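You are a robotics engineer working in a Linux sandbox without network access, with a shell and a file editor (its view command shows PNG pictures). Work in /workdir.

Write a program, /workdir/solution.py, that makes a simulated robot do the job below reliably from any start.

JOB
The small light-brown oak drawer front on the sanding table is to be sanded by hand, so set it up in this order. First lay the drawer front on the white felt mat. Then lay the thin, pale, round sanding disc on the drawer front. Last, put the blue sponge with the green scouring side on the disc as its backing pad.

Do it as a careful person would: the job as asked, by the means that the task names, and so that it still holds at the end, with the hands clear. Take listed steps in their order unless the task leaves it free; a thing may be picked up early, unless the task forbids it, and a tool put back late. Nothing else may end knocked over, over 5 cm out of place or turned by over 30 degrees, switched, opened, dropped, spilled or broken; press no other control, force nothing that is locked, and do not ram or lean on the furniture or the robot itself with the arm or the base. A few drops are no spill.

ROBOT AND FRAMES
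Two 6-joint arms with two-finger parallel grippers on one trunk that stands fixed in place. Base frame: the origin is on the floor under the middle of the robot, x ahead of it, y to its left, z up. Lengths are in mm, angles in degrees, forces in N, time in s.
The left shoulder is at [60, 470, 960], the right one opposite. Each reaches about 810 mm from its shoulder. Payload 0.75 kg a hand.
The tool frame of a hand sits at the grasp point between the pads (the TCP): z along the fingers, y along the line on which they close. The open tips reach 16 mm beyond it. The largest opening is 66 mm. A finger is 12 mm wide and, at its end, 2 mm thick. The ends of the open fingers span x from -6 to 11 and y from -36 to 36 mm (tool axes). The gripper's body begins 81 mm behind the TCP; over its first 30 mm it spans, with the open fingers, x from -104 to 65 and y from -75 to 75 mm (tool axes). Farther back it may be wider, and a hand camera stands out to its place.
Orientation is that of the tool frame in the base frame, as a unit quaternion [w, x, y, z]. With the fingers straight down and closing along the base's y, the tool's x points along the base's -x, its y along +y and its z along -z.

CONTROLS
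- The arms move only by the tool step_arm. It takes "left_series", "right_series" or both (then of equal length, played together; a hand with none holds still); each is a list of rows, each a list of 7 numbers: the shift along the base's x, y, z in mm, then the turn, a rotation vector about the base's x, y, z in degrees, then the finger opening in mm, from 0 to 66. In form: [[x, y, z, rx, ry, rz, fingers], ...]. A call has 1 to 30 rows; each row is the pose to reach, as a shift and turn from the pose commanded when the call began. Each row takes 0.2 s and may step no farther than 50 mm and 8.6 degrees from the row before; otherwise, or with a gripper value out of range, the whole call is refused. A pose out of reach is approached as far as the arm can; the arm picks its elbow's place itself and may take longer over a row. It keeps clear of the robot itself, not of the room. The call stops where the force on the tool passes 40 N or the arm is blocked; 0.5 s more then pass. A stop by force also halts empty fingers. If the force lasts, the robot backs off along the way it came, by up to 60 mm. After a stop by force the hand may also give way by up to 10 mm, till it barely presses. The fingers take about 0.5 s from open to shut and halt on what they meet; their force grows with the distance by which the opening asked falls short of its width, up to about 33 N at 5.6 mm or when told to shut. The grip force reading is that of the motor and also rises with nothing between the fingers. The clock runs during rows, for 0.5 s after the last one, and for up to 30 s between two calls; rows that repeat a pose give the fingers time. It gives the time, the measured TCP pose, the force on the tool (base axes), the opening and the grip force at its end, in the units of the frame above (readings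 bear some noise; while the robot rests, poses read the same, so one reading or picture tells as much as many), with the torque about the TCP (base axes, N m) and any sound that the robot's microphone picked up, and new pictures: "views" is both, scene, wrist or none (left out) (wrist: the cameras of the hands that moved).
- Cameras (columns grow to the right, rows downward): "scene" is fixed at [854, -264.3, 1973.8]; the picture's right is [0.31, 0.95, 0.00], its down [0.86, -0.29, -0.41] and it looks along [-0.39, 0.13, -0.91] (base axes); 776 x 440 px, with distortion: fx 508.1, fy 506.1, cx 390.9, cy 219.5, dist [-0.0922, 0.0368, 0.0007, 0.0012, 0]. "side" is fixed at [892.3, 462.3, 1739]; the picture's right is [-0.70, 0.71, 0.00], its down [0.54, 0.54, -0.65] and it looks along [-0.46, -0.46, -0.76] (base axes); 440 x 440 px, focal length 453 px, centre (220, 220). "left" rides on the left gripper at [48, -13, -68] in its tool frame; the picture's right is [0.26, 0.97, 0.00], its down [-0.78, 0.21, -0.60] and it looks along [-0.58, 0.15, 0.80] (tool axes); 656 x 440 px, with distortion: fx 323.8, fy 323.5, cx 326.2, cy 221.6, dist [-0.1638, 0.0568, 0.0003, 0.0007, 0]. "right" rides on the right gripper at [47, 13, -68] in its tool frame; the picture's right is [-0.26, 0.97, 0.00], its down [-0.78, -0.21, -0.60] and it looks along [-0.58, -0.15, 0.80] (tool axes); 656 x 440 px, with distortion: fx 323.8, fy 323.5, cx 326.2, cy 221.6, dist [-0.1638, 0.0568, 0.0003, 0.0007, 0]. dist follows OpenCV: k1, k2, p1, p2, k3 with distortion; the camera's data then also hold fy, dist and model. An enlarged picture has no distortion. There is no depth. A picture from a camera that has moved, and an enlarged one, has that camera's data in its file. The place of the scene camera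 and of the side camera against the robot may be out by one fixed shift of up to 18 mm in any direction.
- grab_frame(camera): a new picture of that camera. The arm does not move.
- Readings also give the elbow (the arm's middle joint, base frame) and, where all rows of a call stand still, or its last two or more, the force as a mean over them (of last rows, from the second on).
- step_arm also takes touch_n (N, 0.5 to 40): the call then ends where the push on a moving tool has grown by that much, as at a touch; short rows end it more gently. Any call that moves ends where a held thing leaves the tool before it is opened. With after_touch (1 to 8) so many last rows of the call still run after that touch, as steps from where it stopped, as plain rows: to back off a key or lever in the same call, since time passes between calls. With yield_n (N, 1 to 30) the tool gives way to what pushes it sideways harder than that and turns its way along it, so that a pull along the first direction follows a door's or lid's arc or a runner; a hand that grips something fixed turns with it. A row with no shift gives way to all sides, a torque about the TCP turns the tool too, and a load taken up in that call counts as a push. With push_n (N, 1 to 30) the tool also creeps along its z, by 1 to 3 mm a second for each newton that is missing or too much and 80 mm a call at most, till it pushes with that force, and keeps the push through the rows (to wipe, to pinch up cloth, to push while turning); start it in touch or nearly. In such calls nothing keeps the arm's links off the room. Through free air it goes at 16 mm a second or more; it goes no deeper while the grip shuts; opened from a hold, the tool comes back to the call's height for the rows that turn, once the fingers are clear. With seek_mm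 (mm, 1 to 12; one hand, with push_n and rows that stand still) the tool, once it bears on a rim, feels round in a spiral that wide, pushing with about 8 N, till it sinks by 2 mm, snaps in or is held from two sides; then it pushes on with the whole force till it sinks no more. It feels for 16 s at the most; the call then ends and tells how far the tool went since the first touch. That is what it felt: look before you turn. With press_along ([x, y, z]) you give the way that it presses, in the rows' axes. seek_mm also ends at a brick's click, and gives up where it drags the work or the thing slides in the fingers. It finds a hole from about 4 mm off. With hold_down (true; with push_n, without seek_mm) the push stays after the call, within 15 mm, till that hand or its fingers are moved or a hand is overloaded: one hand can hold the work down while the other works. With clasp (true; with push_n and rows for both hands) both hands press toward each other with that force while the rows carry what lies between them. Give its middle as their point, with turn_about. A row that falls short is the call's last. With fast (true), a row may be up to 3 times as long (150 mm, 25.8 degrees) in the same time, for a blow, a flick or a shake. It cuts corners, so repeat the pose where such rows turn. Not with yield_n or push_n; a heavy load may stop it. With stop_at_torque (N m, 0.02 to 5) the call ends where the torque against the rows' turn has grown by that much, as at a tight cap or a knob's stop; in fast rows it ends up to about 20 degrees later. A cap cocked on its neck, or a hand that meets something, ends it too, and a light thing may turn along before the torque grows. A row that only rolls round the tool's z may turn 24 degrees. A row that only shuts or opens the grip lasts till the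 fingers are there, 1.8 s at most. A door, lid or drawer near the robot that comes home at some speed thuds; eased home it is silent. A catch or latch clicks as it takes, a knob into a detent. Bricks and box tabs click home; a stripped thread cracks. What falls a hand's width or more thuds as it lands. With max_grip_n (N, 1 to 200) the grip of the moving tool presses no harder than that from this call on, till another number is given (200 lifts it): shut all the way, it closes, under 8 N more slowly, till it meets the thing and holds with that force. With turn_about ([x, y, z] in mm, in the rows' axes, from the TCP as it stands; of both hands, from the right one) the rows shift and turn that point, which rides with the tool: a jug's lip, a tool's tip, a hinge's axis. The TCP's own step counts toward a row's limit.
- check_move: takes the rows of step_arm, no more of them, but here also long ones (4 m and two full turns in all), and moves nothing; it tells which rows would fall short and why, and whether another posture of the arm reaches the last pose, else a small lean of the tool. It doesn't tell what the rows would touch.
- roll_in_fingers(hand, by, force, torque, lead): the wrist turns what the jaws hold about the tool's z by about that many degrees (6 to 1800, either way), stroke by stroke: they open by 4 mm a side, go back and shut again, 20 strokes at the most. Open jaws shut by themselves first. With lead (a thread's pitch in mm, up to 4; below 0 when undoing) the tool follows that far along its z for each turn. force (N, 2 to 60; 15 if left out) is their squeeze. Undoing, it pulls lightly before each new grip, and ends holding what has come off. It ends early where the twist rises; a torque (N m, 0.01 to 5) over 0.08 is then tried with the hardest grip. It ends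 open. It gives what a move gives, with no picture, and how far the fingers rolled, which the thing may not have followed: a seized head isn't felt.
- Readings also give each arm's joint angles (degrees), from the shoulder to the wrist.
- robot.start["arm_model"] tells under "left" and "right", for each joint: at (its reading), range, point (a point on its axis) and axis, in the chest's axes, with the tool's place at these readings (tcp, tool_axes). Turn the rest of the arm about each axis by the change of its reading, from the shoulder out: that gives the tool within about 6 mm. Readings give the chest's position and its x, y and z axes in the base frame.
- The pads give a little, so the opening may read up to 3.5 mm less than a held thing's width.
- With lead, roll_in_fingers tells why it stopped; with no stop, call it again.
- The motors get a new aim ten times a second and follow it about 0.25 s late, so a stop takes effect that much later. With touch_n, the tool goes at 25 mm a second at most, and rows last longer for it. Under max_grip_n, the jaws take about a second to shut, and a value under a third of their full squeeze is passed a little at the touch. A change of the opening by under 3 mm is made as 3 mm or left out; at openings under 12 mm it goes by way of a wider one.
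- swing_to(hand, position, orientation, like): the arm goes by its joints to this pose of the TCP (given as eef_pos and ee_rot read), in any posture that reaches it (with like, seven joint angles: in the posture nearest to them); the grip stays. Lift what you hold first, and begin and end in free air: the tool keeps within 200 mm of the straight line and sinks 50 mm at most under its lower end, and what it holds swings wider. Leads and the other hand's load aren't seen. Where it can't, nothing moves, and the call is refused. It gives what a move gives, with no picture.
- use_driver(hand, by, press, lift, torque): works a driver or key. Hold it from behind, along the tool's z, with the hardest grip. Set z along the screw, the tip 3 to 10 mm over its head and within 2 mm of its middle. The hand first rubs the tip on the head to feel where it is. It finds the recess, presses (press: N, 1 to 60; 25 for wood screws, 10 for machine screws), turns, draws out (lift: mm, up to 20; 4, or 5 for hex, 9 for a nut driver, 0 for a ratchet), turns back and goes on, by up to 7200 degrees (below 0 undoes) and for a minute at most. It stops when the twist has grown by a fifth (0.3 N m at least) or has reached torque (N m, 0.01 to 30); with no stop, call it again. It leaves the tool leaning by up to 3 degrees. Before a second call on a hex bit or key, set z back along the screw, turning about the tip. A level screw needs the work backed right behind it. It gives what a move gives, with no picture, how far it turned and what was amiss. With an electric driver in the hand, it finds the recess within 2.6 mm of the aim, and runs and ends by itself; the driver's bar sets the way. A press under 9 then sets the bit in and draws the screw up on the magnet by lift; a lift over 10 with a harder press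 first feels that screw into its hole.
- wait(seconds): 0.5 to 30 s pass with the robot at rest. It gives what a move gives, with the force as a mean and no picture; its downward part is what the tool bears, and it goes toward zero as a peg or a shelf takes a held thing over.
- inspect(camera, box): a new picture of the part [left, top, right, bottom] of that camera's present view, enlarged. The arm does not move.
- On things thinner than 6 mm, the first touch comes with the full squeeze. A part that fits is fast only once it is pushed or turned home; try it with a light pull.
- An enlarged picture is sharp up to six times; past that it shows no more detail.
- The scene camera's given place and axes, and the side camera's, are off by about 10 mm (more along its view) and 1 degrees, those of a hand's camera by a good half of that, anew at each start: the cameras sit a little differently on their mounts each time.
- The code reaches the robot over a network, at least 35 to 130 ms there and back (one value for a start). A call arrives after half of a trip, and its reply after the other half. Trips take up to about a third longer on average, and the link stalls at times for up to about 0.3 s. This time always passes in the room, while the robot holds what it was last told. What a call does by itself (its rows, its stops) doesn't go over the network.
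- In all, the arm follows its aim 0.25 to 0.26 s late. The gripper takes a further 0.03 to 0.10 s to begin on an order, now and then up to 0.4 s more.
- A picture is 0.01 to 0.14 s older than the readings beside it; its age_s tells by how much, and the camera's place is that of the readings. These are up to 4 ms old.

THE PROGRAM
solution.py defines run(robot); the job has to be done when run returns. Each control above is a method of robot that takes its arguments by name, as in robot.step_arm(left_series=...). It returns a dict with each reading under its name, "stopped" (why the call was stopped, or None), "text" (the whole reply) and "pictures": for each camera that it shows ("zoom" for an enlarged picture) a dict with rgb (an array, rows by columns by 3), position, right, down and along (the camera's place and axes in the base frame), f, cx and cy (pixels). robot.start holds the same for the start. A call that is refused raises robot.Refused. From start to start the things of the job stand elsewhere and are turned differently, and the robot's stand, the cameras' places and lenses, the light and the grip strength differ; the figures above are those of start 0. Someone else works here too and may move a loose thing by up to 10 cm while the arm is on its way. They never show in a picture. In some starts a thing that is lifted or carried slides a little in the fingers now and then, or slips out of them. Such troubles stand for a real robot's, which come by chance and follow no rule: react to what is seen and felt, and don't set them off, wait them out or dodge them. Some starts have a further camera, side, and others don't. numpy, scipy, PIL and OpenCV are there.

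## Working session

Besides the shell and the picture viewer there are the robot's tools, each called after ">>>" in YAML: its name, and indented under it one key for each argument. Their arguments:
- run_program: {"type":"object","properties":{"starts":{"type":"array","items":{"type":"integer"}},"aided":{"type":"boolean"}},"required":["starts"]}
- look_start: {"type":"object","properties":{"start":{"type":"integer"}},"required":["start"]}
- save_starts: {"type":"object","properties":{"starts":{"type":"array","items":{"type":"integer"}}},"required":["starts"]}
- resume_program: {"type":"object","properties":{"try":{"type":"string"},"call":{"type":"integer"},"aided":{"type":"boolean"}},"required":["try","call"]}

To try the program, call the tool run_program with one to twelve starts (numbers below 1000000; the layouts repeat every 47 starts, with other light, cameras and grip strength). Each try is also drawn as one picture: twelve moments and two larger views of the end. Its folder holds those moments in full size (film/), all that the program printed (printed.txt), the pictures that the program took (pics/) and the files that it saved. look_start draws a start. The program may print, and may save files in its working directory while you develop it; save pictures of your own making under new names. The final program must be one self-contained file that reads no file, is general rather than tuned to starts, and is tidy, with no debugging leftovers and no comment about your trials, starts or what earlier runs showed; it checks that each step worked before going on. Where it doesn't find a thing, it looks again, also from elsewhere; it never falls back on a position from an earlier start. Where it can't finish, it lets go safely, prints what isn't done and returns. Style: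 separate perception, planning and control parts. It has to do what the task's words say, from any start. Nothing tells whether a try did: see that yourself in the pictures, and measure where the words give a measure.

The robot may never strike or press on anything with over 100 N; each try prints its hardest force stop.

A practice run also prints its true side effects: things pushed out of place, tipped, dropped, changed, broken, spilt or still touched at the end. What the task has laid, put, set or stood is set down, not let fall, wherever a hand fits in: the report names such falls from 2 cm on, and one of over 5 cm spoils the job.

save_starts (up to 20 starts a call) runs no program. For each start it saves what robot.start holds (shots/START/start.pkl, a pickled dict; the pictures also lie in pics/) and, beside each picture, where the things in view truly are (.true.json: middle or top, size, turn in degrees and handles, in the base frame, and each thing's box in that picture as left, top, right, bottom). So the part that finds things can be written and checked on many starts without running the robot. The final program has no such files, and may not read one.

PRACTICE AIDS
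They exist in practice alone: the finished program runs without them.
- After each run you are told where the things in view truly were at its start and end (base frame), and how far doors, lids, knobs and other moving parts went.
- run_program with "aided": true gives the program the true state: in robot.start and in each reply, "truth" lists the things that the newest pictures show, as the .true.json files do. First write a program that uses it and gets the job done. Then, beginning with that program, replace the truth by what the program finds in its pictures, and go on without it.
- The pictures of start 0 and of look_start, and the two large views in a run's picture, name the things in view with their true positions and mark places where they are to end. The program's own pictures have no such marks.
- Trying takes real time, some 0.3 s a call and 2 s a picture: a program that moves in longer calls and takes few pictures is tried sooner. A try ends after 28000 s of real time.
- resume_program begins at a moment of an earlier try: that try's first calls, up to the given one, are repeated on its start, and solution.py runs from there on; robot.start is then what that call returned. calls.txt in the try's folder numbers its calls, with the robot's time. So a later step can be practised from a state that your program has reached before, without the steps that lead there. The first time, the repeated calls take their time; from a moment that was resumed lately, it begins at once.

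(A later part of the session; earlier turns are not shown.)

```bash
cd /workdir; cat runs/020_start0/dbg.txt | cut -c1-190
```

```text
SURVEY #0-5 t0.0
    mat [ 60.9 -22.    0. ] yaw 0.0 true [ 61.5 -22. ] z[0. 8.] yaw -90.0 tilt 90
    front [ 103.7 -265.5    0. ] yaw 8.4 true [ 103.5 -265. ] z[ 0. 21.] yaw 8.0 tilt 0
    disc [166.6 150.8   0. ] yaw -90.0 true [166.5 150. ] z[0. 2.] yaw -77.0 tilt 0
    sponge [105.2 297.5   0. ] yaw -61.8 true [105.5 296. ] z[32.] yaw None tilt None
  travel #6 t3.1 l tip [-180.8  415.4  190. ] op 65.9 gf 0.1 F [ 9 -1  9] q [  0 -24 101   0 103   0] 
  travel #7 t5.1 r tip [  18.3 -279.8  136.3] op 65.9 gf 0.1 F [-21 -14 -11] q [31 24 53 -3 98 31] 
  fingers (66,) #8 t6.3 r tip [  19.3 -279.1  136.2] op 65.9 gf 0.0 F [-21 -13 -12] q [31 25 52 -3 98 31]
  look #9 True jump [11.4 -4.2  4.2] [-1.3  0.5  2.4] res [ 0. -0.  0.] q0 [-1.4  0.  -0.2  1.5 -0.1  1.2]
STEP drag_front #9 t6.3
  fingers (42,) #10 t8.1 r tip [  30.7 -282.8  140.7] op 42.0 gf 0.0 F [-21 -13 -11] q [30 25 52 -1 98 32]
  travel #11 t9.2 r tip [  65.4 -335.3  122.2] op 42.0 gf 0.1 F [24 12 10] q [23 21 62 -3 86 15] 
  look #12 True jump [ 0.6  0.4 -0.1] [-0.3  0.2 -0.1] res [ 0.1 -0.1 -0. ] q0 [-1.   0.1 -0.3  1.8  0.1  1.5]
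  sight front [ 100.7 -266.     0. ] yaw 8.5 0.39 7.0 true [ 103.5 -265. ] z[ 0. 21.] yaw 8.0 tilt 0
  reach 1 err [-0.5 -1.3  1.8] #13 t10.8 r tip [ 112.8 -332.1   67.8] op 42.0 gf 0.0 F [-22  -9  -7] q [22 30 58 -3 80 14]
  look #14 True jump [ 0.1  0.5 -0.1] [-0.   0.1 -0.1] res [ 0.1  0.1 -0.1] q0 [-0.7  0.1 -0.2  1.8  0.2  1.8]
  sight front [ 100.9 -266.2    0. ] yaw 8.6 0.31 8.0 true [ 103.5 -265. ] z[ 0. 21.] yaw 8.0 tilt 0
  reach 1 err [1.1 0.2 1.2] #15 t12.0 r tip [ 114.4 -330.6   30.3] op 42.0 gf 0.1 F [4 1 7] q [22 30 65 -3 73 15]
  follow C err [1.1 0.8 2.4] #16 t13.4 r tip [ 115.5 -329.7   17.5] op 41.8 gf 0.1 F [15  7 17] q [23 30 68 -3 70 15]
  fingers (0,) #17 t14.8 r tip [ 115.9 -329.2   17.8] op 17.7 gf 33.6 F [-6 -2  4] q [23 30 68 -3 69 15]
  follow C err [ 3.5 -4.  -1.3] #18 t17.8 r tip [  69.5 -278.1   17.7] op 17.7 gf 33.2 F [23 12  2] q [31 28 72 -7 70 33]
  let_go (42,) #19 t18.9 r tip [  68.  -276.8   17.5] op 41.6 gf 0.0 F [-2 -2 -2] q [31 28 72 -7 71 33]
  follow   err [-0.4  0.3 -6.2] #20 t20.3 r tip [  67.6 -276.4   51.4] op 41.6 gf 0.0 F [ -2  -2 -11] q [31 27 66 -6 78 32]
  follow   err [ 0.1  0.7 -1.2] #21 t21.5 r tip [  60.  -280.4  128.8] op 41.6 gf 0.0 F [-17 -11 -12] q [31 26 52 -6 92 31]
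  travel #22 t23.3 r tip [-165.8 -528.1  193.2] op 41.6 gf 0.0 F [12  1  7] q [  0 -24 101   0 103   0] 
SURVEY #22-27 t23.3
    mat [ 60.9 -21.8   0. ] yaw 0.0 true [ 61.5 -22. ] z[0. 8.] yaw -90.0 tilt 90
    front [  69.1 -211.8    0. ] yaw -1.9 true [  69.5 -211. ] z[ 0. 21.] yaw -2.0 tilt 0
    disc [166.6 150.8   0. ] yaw -90.0 true [166.5 150. ] z[0. 2.] yaw -77.0 tilt 0
    sponge [105.2 297.5   0. ] yaw -61.8 true [105.5 296. ] z[32.] yaw None tilt None
STEP carry_front #27 t23.3
  fingers (48,) #28 t25.6 r tip [-168.2 -528.1  192.6] op 47.7 gf 0.1 F [12  2  9] q [  0 -24 101   0 103   0]
  travel #29 t29.7 r tip [ -35.4 -334.   140. ] op 47.7 gf 0.1 F [5 0 7] q [  56   -6  139   66  -68 -130] 
  look #30 True jump [-0.6 -0.9 -0.1] [ 0.1 -0.2  0.1] res [-0.1 -0.  -0.1] q0 [-0.4  0.1 -0.1  1.7  0.1  2. ]
  reach 1 err [ 0.  -0.2  4. ] #31 t31.1 r tip [ -35.8 -333.6   89. ] op 47.7 gf 0.1 F [3 3 8] q [  57    4  142   63  -73 -120]
  look #32 True jump [-0.1 -0.1 -0.1] [-0.   0.1 -0. ] res [-0.4  0.1 -0. ] q0 [-0.5  0.2 -0.2  1.8  0.1  1.9]
  follow   err [-1.1 -2.3 -0.6] #33 t33.6 r tip [ -99.9 -208.7   84.4] op 47.7 gf 0.0 F [ -2 -13   4] q [  78   17  122   82  -83 -131]
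  reach 1 err [ 0.2  0.7 -0.9] #34 t35.0 r tip [ -98.6 -205.6    7.1] op 47.7 gf 0.1 F [ -3 -12   6] q [  77   30  122   80  -85 -118]
  confirm #35 front [  69.1 -211.8    0. ] yaw -1.9 exp [  69.1 -211.8    0. ] 0.86 32.0 true [  69.5 -211. ] z[ 0. 21.] yaw -2.0 tilt 0
  reach 1 err [ 0.7  0.9 -2.1] #36 t36.9 r tip [ -35.2 -207.5    5.9] op 47.7 gf 0.0 F [ -7 -12   6] q [  68   32  117   72  -79 -119]
  fingers (0,) #37 t38.2 r tip [ -34.1 -206.5    5.3] op 16.3 gf 33.0 F [ -6 -11   6] q [  67   32  117   72  -79 -120]
  reach 2 err [-0.5 -0.5 -3.4] #39 t41.0 r tip [ -36.3 -208.9   26.1] op 16.3 gf 33.3 F [  1  -2 -17] q [  68   28  118   73  -78 -123]
  confirm #40 mat [ 60.9 -21.9   0. ] yaw 0.0 exp [ 60.9 -21.8   0. ] 1.00 44.0 true [ 61.5 -22. ] z[0. 8.] yaw -90.0 tilt 90
  follow   err [-1.1 -2.2 -7.4] #41 t42.5 r tip [ -40.  -148.7   19.9] op 16.3 gf 33.0 F [ -4 -15   1] q [  71   35  105   77  -79 -130]
  confirm #42 mat [ 60.8 -22.4   0. ] yaw -0.0 exp [ 60.9 -21.8   0. ] 0.64 22.0 true [ 61.5 -22. ] z[0. 8.] yaw -90.0 tilt 90
  follow   err [ 1.7 -3.   0.7] #43 t44.0 r tip [-40.4 -88.2  25.4] op 16.3 gf 33.5 F [ -6 -19   2] q [  74   42   89   80  -78 -138]
  confirm #44 mat [ 61.  -22.4   0. ] yaw -0.0 exp [ 60.9 -21.8   0. ] 0.40 13.0 true [ 61.5 -22. ] z[0. 8.] yaw -90.0 tilt 90
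  follow   err [-0.3  0.  -2.8] #45 t45.5 r tip [-44.4 -21.8  26.7] op 16.3 gf 32.7 F [ -6 -25   2] q [  76   52   69   83  -78 -149]
  confirm #46 front [ 57.3 -22.7  18.4] yaw -0.2 exp [ 60.5 -22.7  18.4] 0.85 36.0 true [ 58.5 -25. ] z[16. 56.] yaw -1.0 tilt 3
  reach 1 err [ 0.6 -0.8  0.1] #47 t46.4 r tip [-40.3 -21.7  26.8] op 16.3 gf 33.1 F [ -8 -25   1] q [  76   52   68   83  -78 -149]
  follow C err [-0.2 -2.1  2.8] #48 t48.0 r tip [-40.5 -23.8  13.3] op 16.3 gf 33.3 F [ -5 -25   2] q [  76   54   68   83  -79 -148]
  let_go (48,) #49 t49.2 r tip [-40.3 -24.2  13.7] op 48.3 gf 0.2 F [-1 -1  1] q [  76   54   68   83  -79 -147]
  follow   err [-0.7 -0.6 -9.7] #50 t51.0 r tip [-112.   -23.2    4. ] op 48.3 gf 0.1 F [  4  24 -10] q [  83   53   72   87  -86 -146]
  follow   err [-0.6  0.7  2.9] #51 t52.5 r tip [-112.6  -22.5  132.9] op 48.3 gf 0.0 F [-1 -2 -9] q [  83   40   70   88  -85 -161]
  travel #52 t57.0 r tip [-166.  -529.3  192.9] op 48.3 gf 0.1 F [13  1  8] q [  0 -24 101   0 102   0] 
  confirm #61 front [ 64.4 -27.6   5.5] yaw -1.3 exp [ 63.8 -26.    5.5] 0.94 39.0 true [ 64.5 -28. ] z[ 5. 26.] yaw -1.0 tilt 0
SURVEY #52-63 t57.0
    mat [ 60.9 -21.8   0. ] yaw 0.0 true [ 61.5 -22. ] z[-1.  7.] yaw -90.0 tilt 90
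    front [ 64.4 -27.6   5.5] yaw -1.3 true [ 64.5 -28. ] z[ 5. 26.] yaw -1.0 tilt 0
    disc [166.6 150.8   0. ] yaw -90.0 true [166.5 150. ] z[0. 2.] yaw -77.0 tilt 0
    sponge [105.2 297.5   0. ] yaw -61.8 true [105.5 296. ] z[32.] yaw None tilt None
  travel #64 t60.5 l tip [ 14.6 167.9 135.7] op 65.9 gf 0.1 F [-18  12  -9] q [32 25 53 -3 98 31] 
  fingers (66,) #65 t61.7 l tip [ 15.7 167.2 135.2] op 65.9 gf 0.2 F [-18  12 -10] q [32 25 53 -3 98 31]
  look #66 True jump [12.6 -5.3  5.2] [-0.5 -2.2  1.7] res [-0. -0. -0.] q0 [ 0.8 -0.2 -0.6 -1.6 -0.8 -1.2]
STEP rake_disc #66 t61.7
  fingers (40,) #67 t63.5 l tip [ 29.5 160.8 140.7] op 40.1 gf 0.1 F [ 4 -2  5] q [33 25 52 -4 97 30]
  travel #68 t65.2 l tip [118.9 150.7 120.7] op 40.1 gf 0.0 F [ 18 -12   4] q [ 36  18  76 -31  52  48] 
  look #69 True jump [-1.2 -1.7  1.5] [-0.4 -0.7  1. ] res [-0.   0.2  0. ] q0 [ 0.9 -0.  -0.4 -2.8 -1.2 -1.2]
  sight disc [166.1 151.    0. ] yaw -90.0 0.48 14.0 true [166.5 150. ] z[0. 2.] yaw -77.0 tilt 0
  reach 1 err [-1.2 -0.8  2.1] #70 t66.8 l tip [115.4 150.   62.1] op 40.1 gf 0.0 F [ 3 -4  6] q [ 36  20  86 -38  42  58]
  look #71 True jump [ 0.  -0.2 -0.2] [0. 0. 0.] res [-0.  -0.2 -0.4] q0 [ 0.9  0.  -0.3 -2.8 -1.3 -1.2]
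  sight disc [165.3 150.9   0. ] yaw -90.0 0.73 16.1 true [166.5 150. ] z[0. 2.] yaw -77.0 tilt 0
  follow   err [-1.   2.5 -2.1] #72 t69.0 l tip [234.7 156.   35.9] op 40.1 gf 0.0 F [-25  12  -4] q [ 28  43  52 -27  48  40]
  reach 1 err [-0.   1.  -1.6] #73 t70.0 l tip [240.8 151.8  11.9] op 40.1 gf 0.1 F [ 6 -3  6] q [ 28  45  53 -29  45  42]
  follow C err [ 1.5 -0.8  8.4] #74 t71.4 l tip [242.3 150.    4.9] op 39.5 gf 0.1 F [10 -6 12] q [ 28  45  54 -30  42  44]
  follow C err [ 4.7 -0.1  8.5] #75 t75.2 l tip [ 88.  150.7   5.1] op 40.1 gf 0.0 F [16 -8  2] q [ 38  19  99 -53  33  76]
  follow   err [ 0.1 -2.4 -2.8] #76 t76.5 l tip [ 87.3 148.4  25.7] op 40.1 gf 0.1 F [-1  2 -9] q [ 38  18  96 -46  37  69]
  follow   err [-0.1 -1.1 -0.6] #77 t77.8 l tip [ 87.2 147.3 129.4] op 40.1 gf 0.0 F [  0   2 -10] q [ 38  13  83 -34  51  51]
  travel #78 t79.6 l tip [-171.7  411.9  191.7] op 40.1 gf 0.0 F [10 -1  7] q [  0 -24 101   0 102   0] 
  confirm #86 front [ 64.4 -27.5   5.5] yaw -1.3 exp [ 63.8 -26.    5.5] 0.94 39.0 true [ 64.5 -28. ] z[ 5. 26.] yaw -1.0 tilt 0
SURVEY #78-88 t79.6
    mat [ 60.9 -21.8   0. ] yaw 0.0 true [ 61.5 -22. ] z[-1.  7.] yaw -90.0 tilt 90
    front [ 64.4 -27.5   5.5] yaw -1.3 true [ 64.5 -28. ] z[ 5. 26.] yaw -1.0 tilt 0
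    disc [ 23.9 151.9   0. ] yaw -90.0 true [ 24.5 151. ] z[0. 3.] yaw -81.0 tilt 0
    sponge [105.2 297.5   0. ] yaw -61.8 true [105.5 296. ] z[32.] yaw None tilt None
STEP carry_disc #88 t79.6
  fingers (30,) #89 t82.8 l tip [-173.4  411.8  191.6] op 30.0 gf 0.1 F [ 9 -2  5] q [  0 -24 101   0 103   0]
  travel #90 t86.9 l tip [-15.9 193.2 139.6] op 30.0 gf 0.1 F [ 3 -1  6] q [  54   -1  133   63  -65 -130] 
  look #91 True jump [-0.2 -1.1 -0.6] [ 0.1 -0.1 -0.1] res [-0.6 -0.   0. ] q0 [ 0.9  0.1 -0.5 -2.9 -1.1 -1.1]
  reach 1 err [0.5 1.2 3.5] #92 t88.4 l tip [-16.1 193.1  88.5] op 30.0 gf 0.1 F [ 3 -2  7] q [  54    7  136   60  -69 -121]
  look #93 True jump [-0.3 -0.   0.1] [ 0.  -0.1  0. ] res [-0.5 -0.   0.2] q0 [ 1.   0.3 -0.5 -2.9 -1.2 -1. ]
  follow   err [-0.7  0.6  0. ] #94 t89.8 l tip [-57.3 152.4  85. ] op 30.0 gf 0.1 F [-4 10  3] q [  65   10  133   70  -76 -125]
  reach 1 err [-0.2 -0.4 -0.8] #95 t91.5 l tip [-56.8 151.5   0.2] op 30.0 gf 0.0 F [-4  9  8] q [  65   27  133   67  -82 -109]
  confirm #96 disc [ 23.7 151.9   0. ] yaw -90.0 exp [ 23.9 151.9   0. ] 1.00 30.0 true [ 24.5 151. ] z[0. 3.] yaw -81.0 tilt 0
  reach 1 err [-0.6 -0.4 -1.3] #97 t93.0 l tip [-17.1 151.5  -0.3] op 30.0 gf 0.1 F [-8  8  6] q [  59   28  129   61  -78 -110]
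  fingers (0,) #98 t94.4 l tip [-15.8 150.3   0.6] op 1.1 gf 33.0 F [-4  4  5] q [  58   28  129   60  -78 -110]
  reach 1 err [0.2 0.7 0.6] #99 t95.9 l tip [ -4.4 152.6  40.1] op 0.9 gf 33.3 F [ -3   2 -10] q [  57   21  128   60  -74 -116]
  follow   err [ 0.2  0.6 -1.2] #100 t99.3 l tip [46.3  4.8 80.1] op 0.9 gf 32.9 F [-12   7   2] q [ 35  18 100 -86 -23 -14]
  reach 1 err [ 0.   0.5 -2. ] #101 t100.2 l tip [46.1  4.6 79.3] op 0.9 gf 33.2 F [-2  5 -6] q [ 35  18  99 -89 -22 -13]
  confirm #102 disc [ 65.1 -26.5  61.5] yaw -150.3 exp [ 64.3 -26.9  61.5] 0.93 21.6 true [ 65.5 -28. ] z[32. 94.] yaw -142.0 tilt 24
  confirm #103 front [ 64.5 -27.6   5.5] yaw -1.2 exp [ 64.4 -27.5   5.5] 0.88 38.0 true [ 64.5 -28. ] z[ 5. 26.] yaw -1.0 tilt 0
  reach 1 err [-0.4 -1.  -0.8] #104 t101.4 l tip [49.  -4.2 80.5] op 0.9 gf 33.0 F [-12  10   1] q [ 36  19  97 -89 -22 -12]
  follow C err [0.2 1.1 0.1] #105 t102.6 l tip [49.2 -3.2 69.4] op 0.9 gf 32.4 F [ 2 -3  6] q [ 36  20  99 -84 -22 -18]
  let_go (16,) #106 t103.8 l tip [49.2 -3.1 69.1] op 16.0 gf 0.0 F [ 3 -4 -1] q [ 36  20  99 -84 -22 -19]
  follow   err [-0.3 -0.1 -1.2] #107 t107.2 l tip [26.1 36.5 38.3] op 16.0 gf 0.0 F [ 13 -11  -3] q [ 33  17 111 -70 -26 -35]
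  let_go (30,) #108 t108.3 l tip [25.6 36.3 42.3] op 29.6 gf 0.1 F [ 0 -1  1] q [ 33  16 111 -70 -26 -35]
  follow   err [-0.7 -0.9  1. ] #109 t109.7 l tip [ 5.  70.1 43.3] op 30.0 gf 0.0 F [13 -9 -3] q [ 30  11 119 -69 -29 -39]
  follow   err [-0.1  0.1  0.4] #110 t110.9 l tip [  4.9  70.1 130.4] op 30.0 gf 0.0 F [-1 -1 -8] q [  30    2  111 -100  -28   -4]
  travel #111 t114.4 l tip [-175.4  413.1  188. ] op 30.0 gf 0.0 F [ 0 -2 -8] q [  0 -24 102   0 102   0] 
  confirm #119 front [ 64.3 -27.3   5.5] yaw -1.3 exp [ 63.7 -25.8   5.5] 0.94 39.0 true [ 64.5 -27. ] z[ 5. 26.] yaw -1.0 tilt 0
SURVEY #111-121 t114.4
    mat [ 60.9 -21.8   0. ] yaw 0.0 true [ 61.5 -22. ] z[-1.  7.] yaw -90.0 tilt 90
    front [ 64.3 -27.3   5.5] yaw -1.3 true [ 64.5 -27. ] z[ 5. 26.] yaw -1.0 tilt 0
    disc [ 64.6 -27.3  26.5] yaw -90.0 true [ 64.5 -28. ] z[26. 29.] yaw -141.0 tilt 0
    sponge [105.2 297.5   0. ] yaw -61.8 true [105.5 296. ] z[32.] yaw None tilt None
STEP put_sponge #121 t114.4
  fingers (66,) #122 t117.5 l tip [-176.4  412.7  189.1] op 65.9 gf 0.0 F [ 1  0 -5] q [  0 -24 101   0 103   0]
  travel #123 t119.1 l tip [ 55.4 324.8 135.4] op 65.9 gf 0.0 F [-15   2  -6] q [10  2 88  3 64 -7] 
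  look #124 True jump [-0.1 -0.2 -0.1] [-0. -0.  0.] res [-0.  -0.1 -0.2] q0 [ 1.   0.2 -0.5 -2.9 -1.2 -1. ]
  sight sponge [103.  297.1   0. ] yaw -62.0 0.64 17.0 true [105.5 296. ] z[32.] yaw None tilt None
  reach 1 err [-1.3  1.1  2.7] #125 t120.7 l tip [ 70.9 319.3  64.7] op 65.9 gf 0.0 F [4 1 6] q [10  7 96  3 52 -8]
  look #126 True jump [-0.1 -0.2 -0. ] [-0. -0.  0.] res [-0.3 -0.2 -0.4] q0 [ 1.   0.1 -0.4 -2.9 -1.2 -1.1]
  sight sponge [104.2 297.2   0. ] yaw -59.3 0.71 19.0 true [105.5 296. ] z[32.] yaw None tilt None
  reach 1 err [-0.5 -0.3 -0.1] #127 t122.2 l tip [ 71.6 317.8  41.9] op 65.9 gf 0.1 F [2 1 7] q [10  8 99  4 48 -8]
  reach 1 err [ 1.5 -1.4  0.2] #128 t123.8 l tip [ 73.6 316.8  10.5] op 65.9 gf 0.1 F [ 3 -1  7] q [ 10  11 102   4  42  -9]
  fingers (12,) #129 t126.0 l tip [ 73.2 317.3   8.4] op 14.2 gf 15.2 F [0 0 5] q [ 10  11 102   4  42  -9]
  reach 1 err [-0.2 -0.1 -1.9] #130 t126.9 l tip [ 71.9 318.1  20.4] op 14.2 gf 14.8 F [-1  0 -8] q [ 10  10 101   4  45  -9]
  reach 1 err [ 0.2  0.1 -3.1] #131 t129.1 l tip [ 60.5 184.5  19.1] op 14.2 gf 14.3 F [-15   8  -4] q [26 16 93  1 47 -3]
  reach 1 err [ 0.6 -0.2  1.4] #132 t130.1 l tip [ 60.9 184.2  52.2] op 14.2 gf 14.9 F [-1  1 -9] q [26 14 88  1 53 -3]
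  reach 1 err [-2.4 -0.4 -3.3] #133 t132.7 l tip [42.1  5.7 47.4] op 14.2 gf 14.6 F [-11  10  -2] q [43 33 60  1 63 -1]
  confirm #134 front [ 64.5 -27.5   5.5] yaw -1.2 exp [ 64.3 -27.3   5.5] 0.80 34.0 true [ 64.5 -27. ] z[ 5. 26.] yaw -1.0 tilt 0
  reach 1 err [ 0.2 -0.1 -0.3] #135 t133.6 l tip [44.7  6.  50.4] op 14.2 gf 14.0 F [-1 -1 -8] q [43 33 59  0 63 -1]
  follow C err [1.  0.1 0.7] #136 t135.0 l tip [45.7  6.2 38.5] op 14.2 gf 14.9 F [ 5 -2  6] q [43 33 61  1 61 -1]
  let_go (66,) #137 t136.2 l tip [45.5  7.  37.4] op 65.7 gf 0.1 F [-12  11  -7] q [43 33 61  0 61 -1]
  follow   err [ 0.   0.2 -5.5] #138 t138.0 l tip [36.8 15.4 77. ] op 65.7 gf 0.0 F [-1  1 -8] q [43 30 58  0 67 -1]
  follow   err [-0.9  1.3  1.5] #139 t139.0 l tip [ 25.   26.7 131.5] op 65.7 gf 0.1 F [-2  1 -9] q [43 27 53  0 75 -1]
  travel #140 t140.7 l tip [-172.2  411.2  192.2] op 65.7 gf 0.1 F [10 -2  6] q [  1 -24 100   0 103   0] 
  confirm #148 front [ 64.3 -27.3   5.5] yaw -1.3 exp [ 63.7 -25.8   5.5] 0.94 39.0 true [ 64.5 -27. ] z[ 5. 26.] yaw -1.0 tilt 0
SURVEY #140-150 t140.7
    mat [ 60.9 -21.8   0. ] yaw 0.0 true [ 61.5 -22. ] z[-1.  7.] yaw -90.0 tilt 90
    front [ 64.3 -27.3   5.5] yaw -1.3 true [ 64.5 -27. ] z[ 5. 26.] yaw -1.0 tilt 0
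    disc [ 64.7 -26.9  26.5] yaw -90.0 true [ 64.5 -27. ] z[26. 28.] yaw -141.0 tilt 0
    sponge [ 66.5 -26.6  28.5] yaw -91.5 true [ 66.5 -27. ] z[60.] yaw None tilt None
PRINT #150 Done.
```

View /workdir/runs/020_start0/film.png

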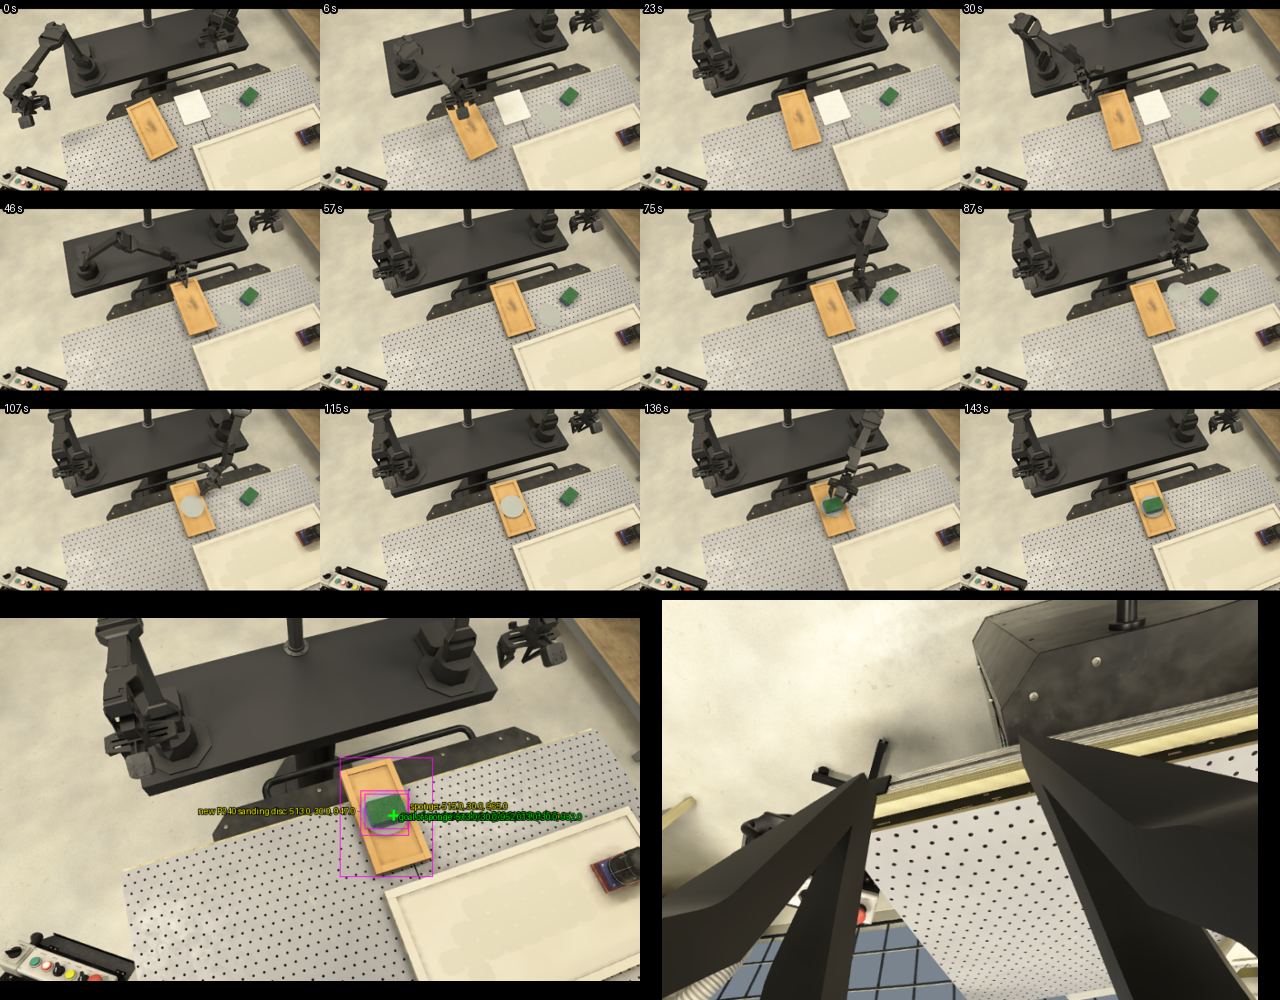

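>>> run_program:
  starts: [1,8,9,13,16,21,26,27]
  aided: true

```text
start 1: the program ran to its end; ended at 153 s after 193 calls; force stops 0; side effects: none; picture: runs/021_start1/film.png
truly, at the start (base frame, mm): oak drawer front middle [562.0, -313.0, 930.0], turned -85.0 degrees; clean filter mat middle [510.0, -65.0, 924.0], turned -90.0 degrees; new P240 sanding disc middle [537.0, 119.0, 921.0], turned 42.0 degrees; sponge middle [522.0, 313.0, 936.0]
truly, at the end (base frame, mm): oak drawer front middle [509.0, -64.0, 936.0], turned -4.0 degrees; clean filter mat middle [510.0, -64.0, 923.0], turned -90.0 degrees; new P240 sanding disc middle [483.0, -132.0, 949.0], turned -37.0 degrees; sponge middle [513.0, -68.0, 960.0]
truly, parts that move: sander switch slides from 0 (shut) to 10 (open) mm: 0 at the start, 0 to 0 on the way, 0 at the end
Setback: no way to pull the disc to the table's edge
Setback: no way to pull the disc to the table's edge
Setback: no way to pull the disc to the table's edge
Setback: no way to pull the disc to the table's edge
Not done.

start 8: the program ran to its end; ended at 158 s after 191 calls; force stops 0; side effects: none; picture: runs/021_start8/film.png
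truly, at the start (base frame, mm): oak drawer front middle [569.0, -362.0, 930.0], turned -156.0 degrees; clean filter mat middle [510.0, -115.0, 924.0], turned -90.0 degrees; new P240 sanding disc middle [501.0, 139.0, 921.0], turned 99.0 degrees; sponge middle [626.0, 270.0, 936.0]
truly, at the end (base frame, mm): oak drawer front middle [509.0, -116.0, 937.0], turned 179.0 degrees; clean filter mat middle [509.0, -114.0, 923.0], turned -90.0 degrees; new P240 sanding disc middle [469.0, -152.0, 947.0], turned 1.0 degrees; sponge middle [505.0, -119.0, 962.0]
truly, parts that move: fan filter louvre turns from 0 (shut) to 80 (open) degrees: -0 at the start, -0 to -0 on the way, -0 at the end; sander switch slides from 0 (shut) to 10 (open) mm: 0 at the start, 0 to 0 on the way, 0 at the end
Setback: no way to pull the disc to the table's edge
Setback: no way to pull the disc to the table's edge
Setback: no way to pull the disc to the table's edge
Setback: no way to pull the disc to the table's edge
Not done.

start 9: the program ran to its end; ended at 67 s after 85 calls; force stops 0; side effects: none; picture: runs/021_start9/film.png
truly, at the start (base frame, mm): oak drawer front middle [574.0, -212.0, 930.0], turned 92.0 degrees; clean filter mat middle [510.0, 35.0, 924.0], turned -90.0 degrees; new P240 sanding disc middle [622.0, 203.0, 921.0], turned 92.0 degrees; sponge middle [558.0, 434.0, 936.0]; emergency stop middle [688.0, -791.0, 870.0], slid to 0.0 (shut 0.0, open 6.0); zone selector middle [670.0, -826.0, 859.0], turned to 0.0 degrees (shut 0.0, open 90.0); vacuum selector middle [628.0, -887.0, 855.0], turned to 0.0 degrees (shut 0.0, open 60.0); yellow reset button middle [650.0, -859.0, 853.0], slid to -0.0 (shut 0.0, open 4.0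); red stop button middle [610.0, -918.0, 849.0], slid to -0.0 (shut 0.0, open 4.0); green start button middle [590.0, -949.0, 847.0], slid to -0.0 (shut 0.0, open 4.0)
truly, at the end (base frame, mm): oak drawer front middle [574.0, -212.0, 930.0], turned 92.0 degrees; clean filter mat middle [510.0, 35.0, 924.0], turned -90.0 degrees; new P240 sanding disc middle [622.0, 203.0, 921.0], turned 92.0 degrees; sponge middle [558.0, 434.0, 936.0]
truly, parts that move: emergency stop slides from 0 (shut) to 6 (open) mm: 0 at the start, 0 to 0 on the way, 0 at the end; zone selector turns from 0 (shut) to 90 (open) degrees: 0 at the start, 0 to 0 on the way, 0 at the end; vacuum selector turns from 0 (shut) to 60 (open) degrees: 0 at the start, 0 to 0 on the way, 0 at the end; yellow reset button slides from 0 (shut) to 4 (open) mm: -0 at the start, -0 to -0 on the way, -0 at the end; red stop button slides from 0 (shut) to 4 (open) mm: -0 at the start, -0 to -0 on the way, -0 at the end; green start button slides from 0 (shut) to 4 (open) mm: -0 at the start, -0 to -0 on the way, -0 at the end
Setback: the front isn't where it was
Setback: the front isn't where it was
Setback: the front isn't where it was
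Setback: the front isn't where it was
Setback: the front isn't where it was
Setback: the front isn't where it was
Setback: the front isn't where it was
Setback: the front isn't where it was
Setback: the front isn't where it was
Not done.

start 13: the program ran to its end; ended at 126 s after 125 calls; force stops 0; side effects: none; picture: runs/021_start13/film.png
truly, at the start (base frame, mm): oak drawer front middle [590.0, -297.0, 930.0], turned 0.0 degrees; clean filter mat middle [560.0, -65.0, 924.0], turned -90.0 degrees; new P240 sanding disc middle [619.0, 145.0, 921.0], turned -93.0 degrees; sponge middle [690.0, 329.0, 936.0]
truly, at the end (base frame, mm): oak drawer front middle [558.0, -64.0, 936.0], turned 0.0 degrees; clean filter mat middle [560.0, -64.0, 923.0], turned -90.0 degrees; new P240 sanding disc middle [565.0, -59.0, 945.0], turned -163.0 degrees; sponge middle [564.0, -61.0, 962.0]
truly, parts that move: fan filter louvre turns from 0 (shut) to 80 (open) degrees: -0 at the start, -0 to -0 on the way, -0 at the end; sander switch slides from 0 (shut) to 10 (open) mm: 0 at the start, 0 to 0 on the way, 0 at the end
Done.

start 16: the program ran to its end; ended at 150 s after 158 calls; force stops 0; side effects: none; picture: runs/021_start16/film.png
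truly, at the start (base frame, mm): oak drawer front middle [587.0, -361.0, 930.0], turned -36.0 degrees; clean filter mat middle [510.0, -115.0, 924.0], turned -90.0 degrees; new P240 sanding disc middle [508.0, 106.0, 921.0], turned 70.0 degrees; sponge middle [483.0, 390.0, 936.0]
truly, at the end (base frame, mm): oak drawer front middle [512.0, -115.0, 936.0], turned 0.0 degrees; clean filter mat middle [509.0, -114.0, 923.0], turned -90.0 degrees; new P240 sanding disc middle [516.0, -120.0, 948.0], turned -1.0 degrees; sponge middle [518.0, -116.0, 965.0]
truly, parts that move: fan filter louvre turns from 0 (shut) to 80 (open) degrees: -0 at the start, -0 to -0 on the way, -0 at the end
Done.

start 21: the program ran to its end; ended at 145 s after 159 calls; force stops 0; side effects: none; picture: runs/021_start21/film.png
truly, at the start (base frame, mm): oak drawer front middle [553.0, -326.0, 930.0], turned -143.0 degrees; clean filter mat middle [510.0, -65.0, 924.0], turned -90.0 degrees; new P240 sanding disc middle [602.0, 129.0, 921.0], turned 49.0 degrees; sponge middle [491.0, 407.0, 936.0]
truly, at the end (base frame, mm): oak drawer front middle [510.0, -62.0, 936.0], turned 179.0 degrees; clean filter mat middle [510.0, -64.0, 923.0], turned -90.0 degrees; new P240 sanding disc middle [507.0, -71.0, 945.0], turned -29.0 degrees; sponge middle [511.0, -62.0, 962.0]
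truly, parts that move: fan filter louvre turns from 0 (shut) to 80 (open) degrees: -0 at the start, -0 to -0 on the way, -0 at the end; sander switch slides from 0 (shut) to 10 (open) mm: 0 at the start, 0 to 0 on the way, 0 at the end
Done.

start 26: the program ran to its end; ended at 159 s after 177 calls; force stops 0; side effects: none; picture: runs/021_start26/film.png
truly, at the start (base frame, mm): oak drawer front middle [550.0, -364.0, 930.0], turned 39.0 degrees; clean filter mat middle [510.0, -115.0, 924.0], turned -90.0 degrees; new P240 sanding disc middle [555.0, 114.0, 921.0], turned -77.0 degrees; sponge middle [502.0, 356.0, 936.0]
truly, at the end (base frame, mm): oak drawer front middle [510.0, -115.0, 936.0], turned -1.0 degrees; clean filter mat middle [510.0, -114.0, 923.0], turned -90.0 degrees; new P240 sanding disc middle [498.0, -155.0, 947.0], turned -165.0 degrees; sponge middle [512.0, -117.0, 962.0]
truly, parts that move: fan filter louvre turns from 0 (shut) to 80 (open) degrees: -0 at the start, -0 to -0 on the way, -0 at the end
Setback: the front isn't where it was
Setback: the front isn't where it was
Setback: no way to pull the disc to the table's edge
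Setback: no way to pull the disc to the table's edge
Not done.

start 27: the program ran to its end; ended at 145 s after 145 calls; force stops 0; side effects: none; picture: runs/021_start27/film.png
truly, at the start (base frame, mm): oak drawer front middle [507.0, -333.0, 930.0], turned -20.0 degrees; clean filter mat middle [460.0, -115.0, 924.0], turned -90.0 degrees; new P240 sanding disc middle [564.0, 78.0, 921.0], turned 70.0 degrees; sponge middle [522.0, 364.0, 936.0]; emergency stop middle [638.0, -941.0, 870.0], slid to 0.0 (shut 0.0, open 6.0)
truly, at the end (base frame, mm): oak drawer front middle [461.0, -116.0, 936.0], turned 0.0 degrees; clean filter mat middle [460.0, -114.0, 923.0], turned -90.0 degrees; new P240 sanding disc middle [459.0, -116.0, 948.0], turned -3.0 degrees; sponge middle [461.0, -114.0, 965.0]
truly, parts that move: emergency stop slides from 0 (shut) to 6 (open) mm: 0 at the start, 0 to 0 on the way, 0 at the end; fan filter louvre turns from 0 (shut) to 80 (open) degrees: -0 at the start, -0 to -0 on the way, -0 at the end; sander switch slides from 0 (shut) to 10 (open) mm: 0 at the start, 0 to 0 on the way, 0 at the end
Done.
```

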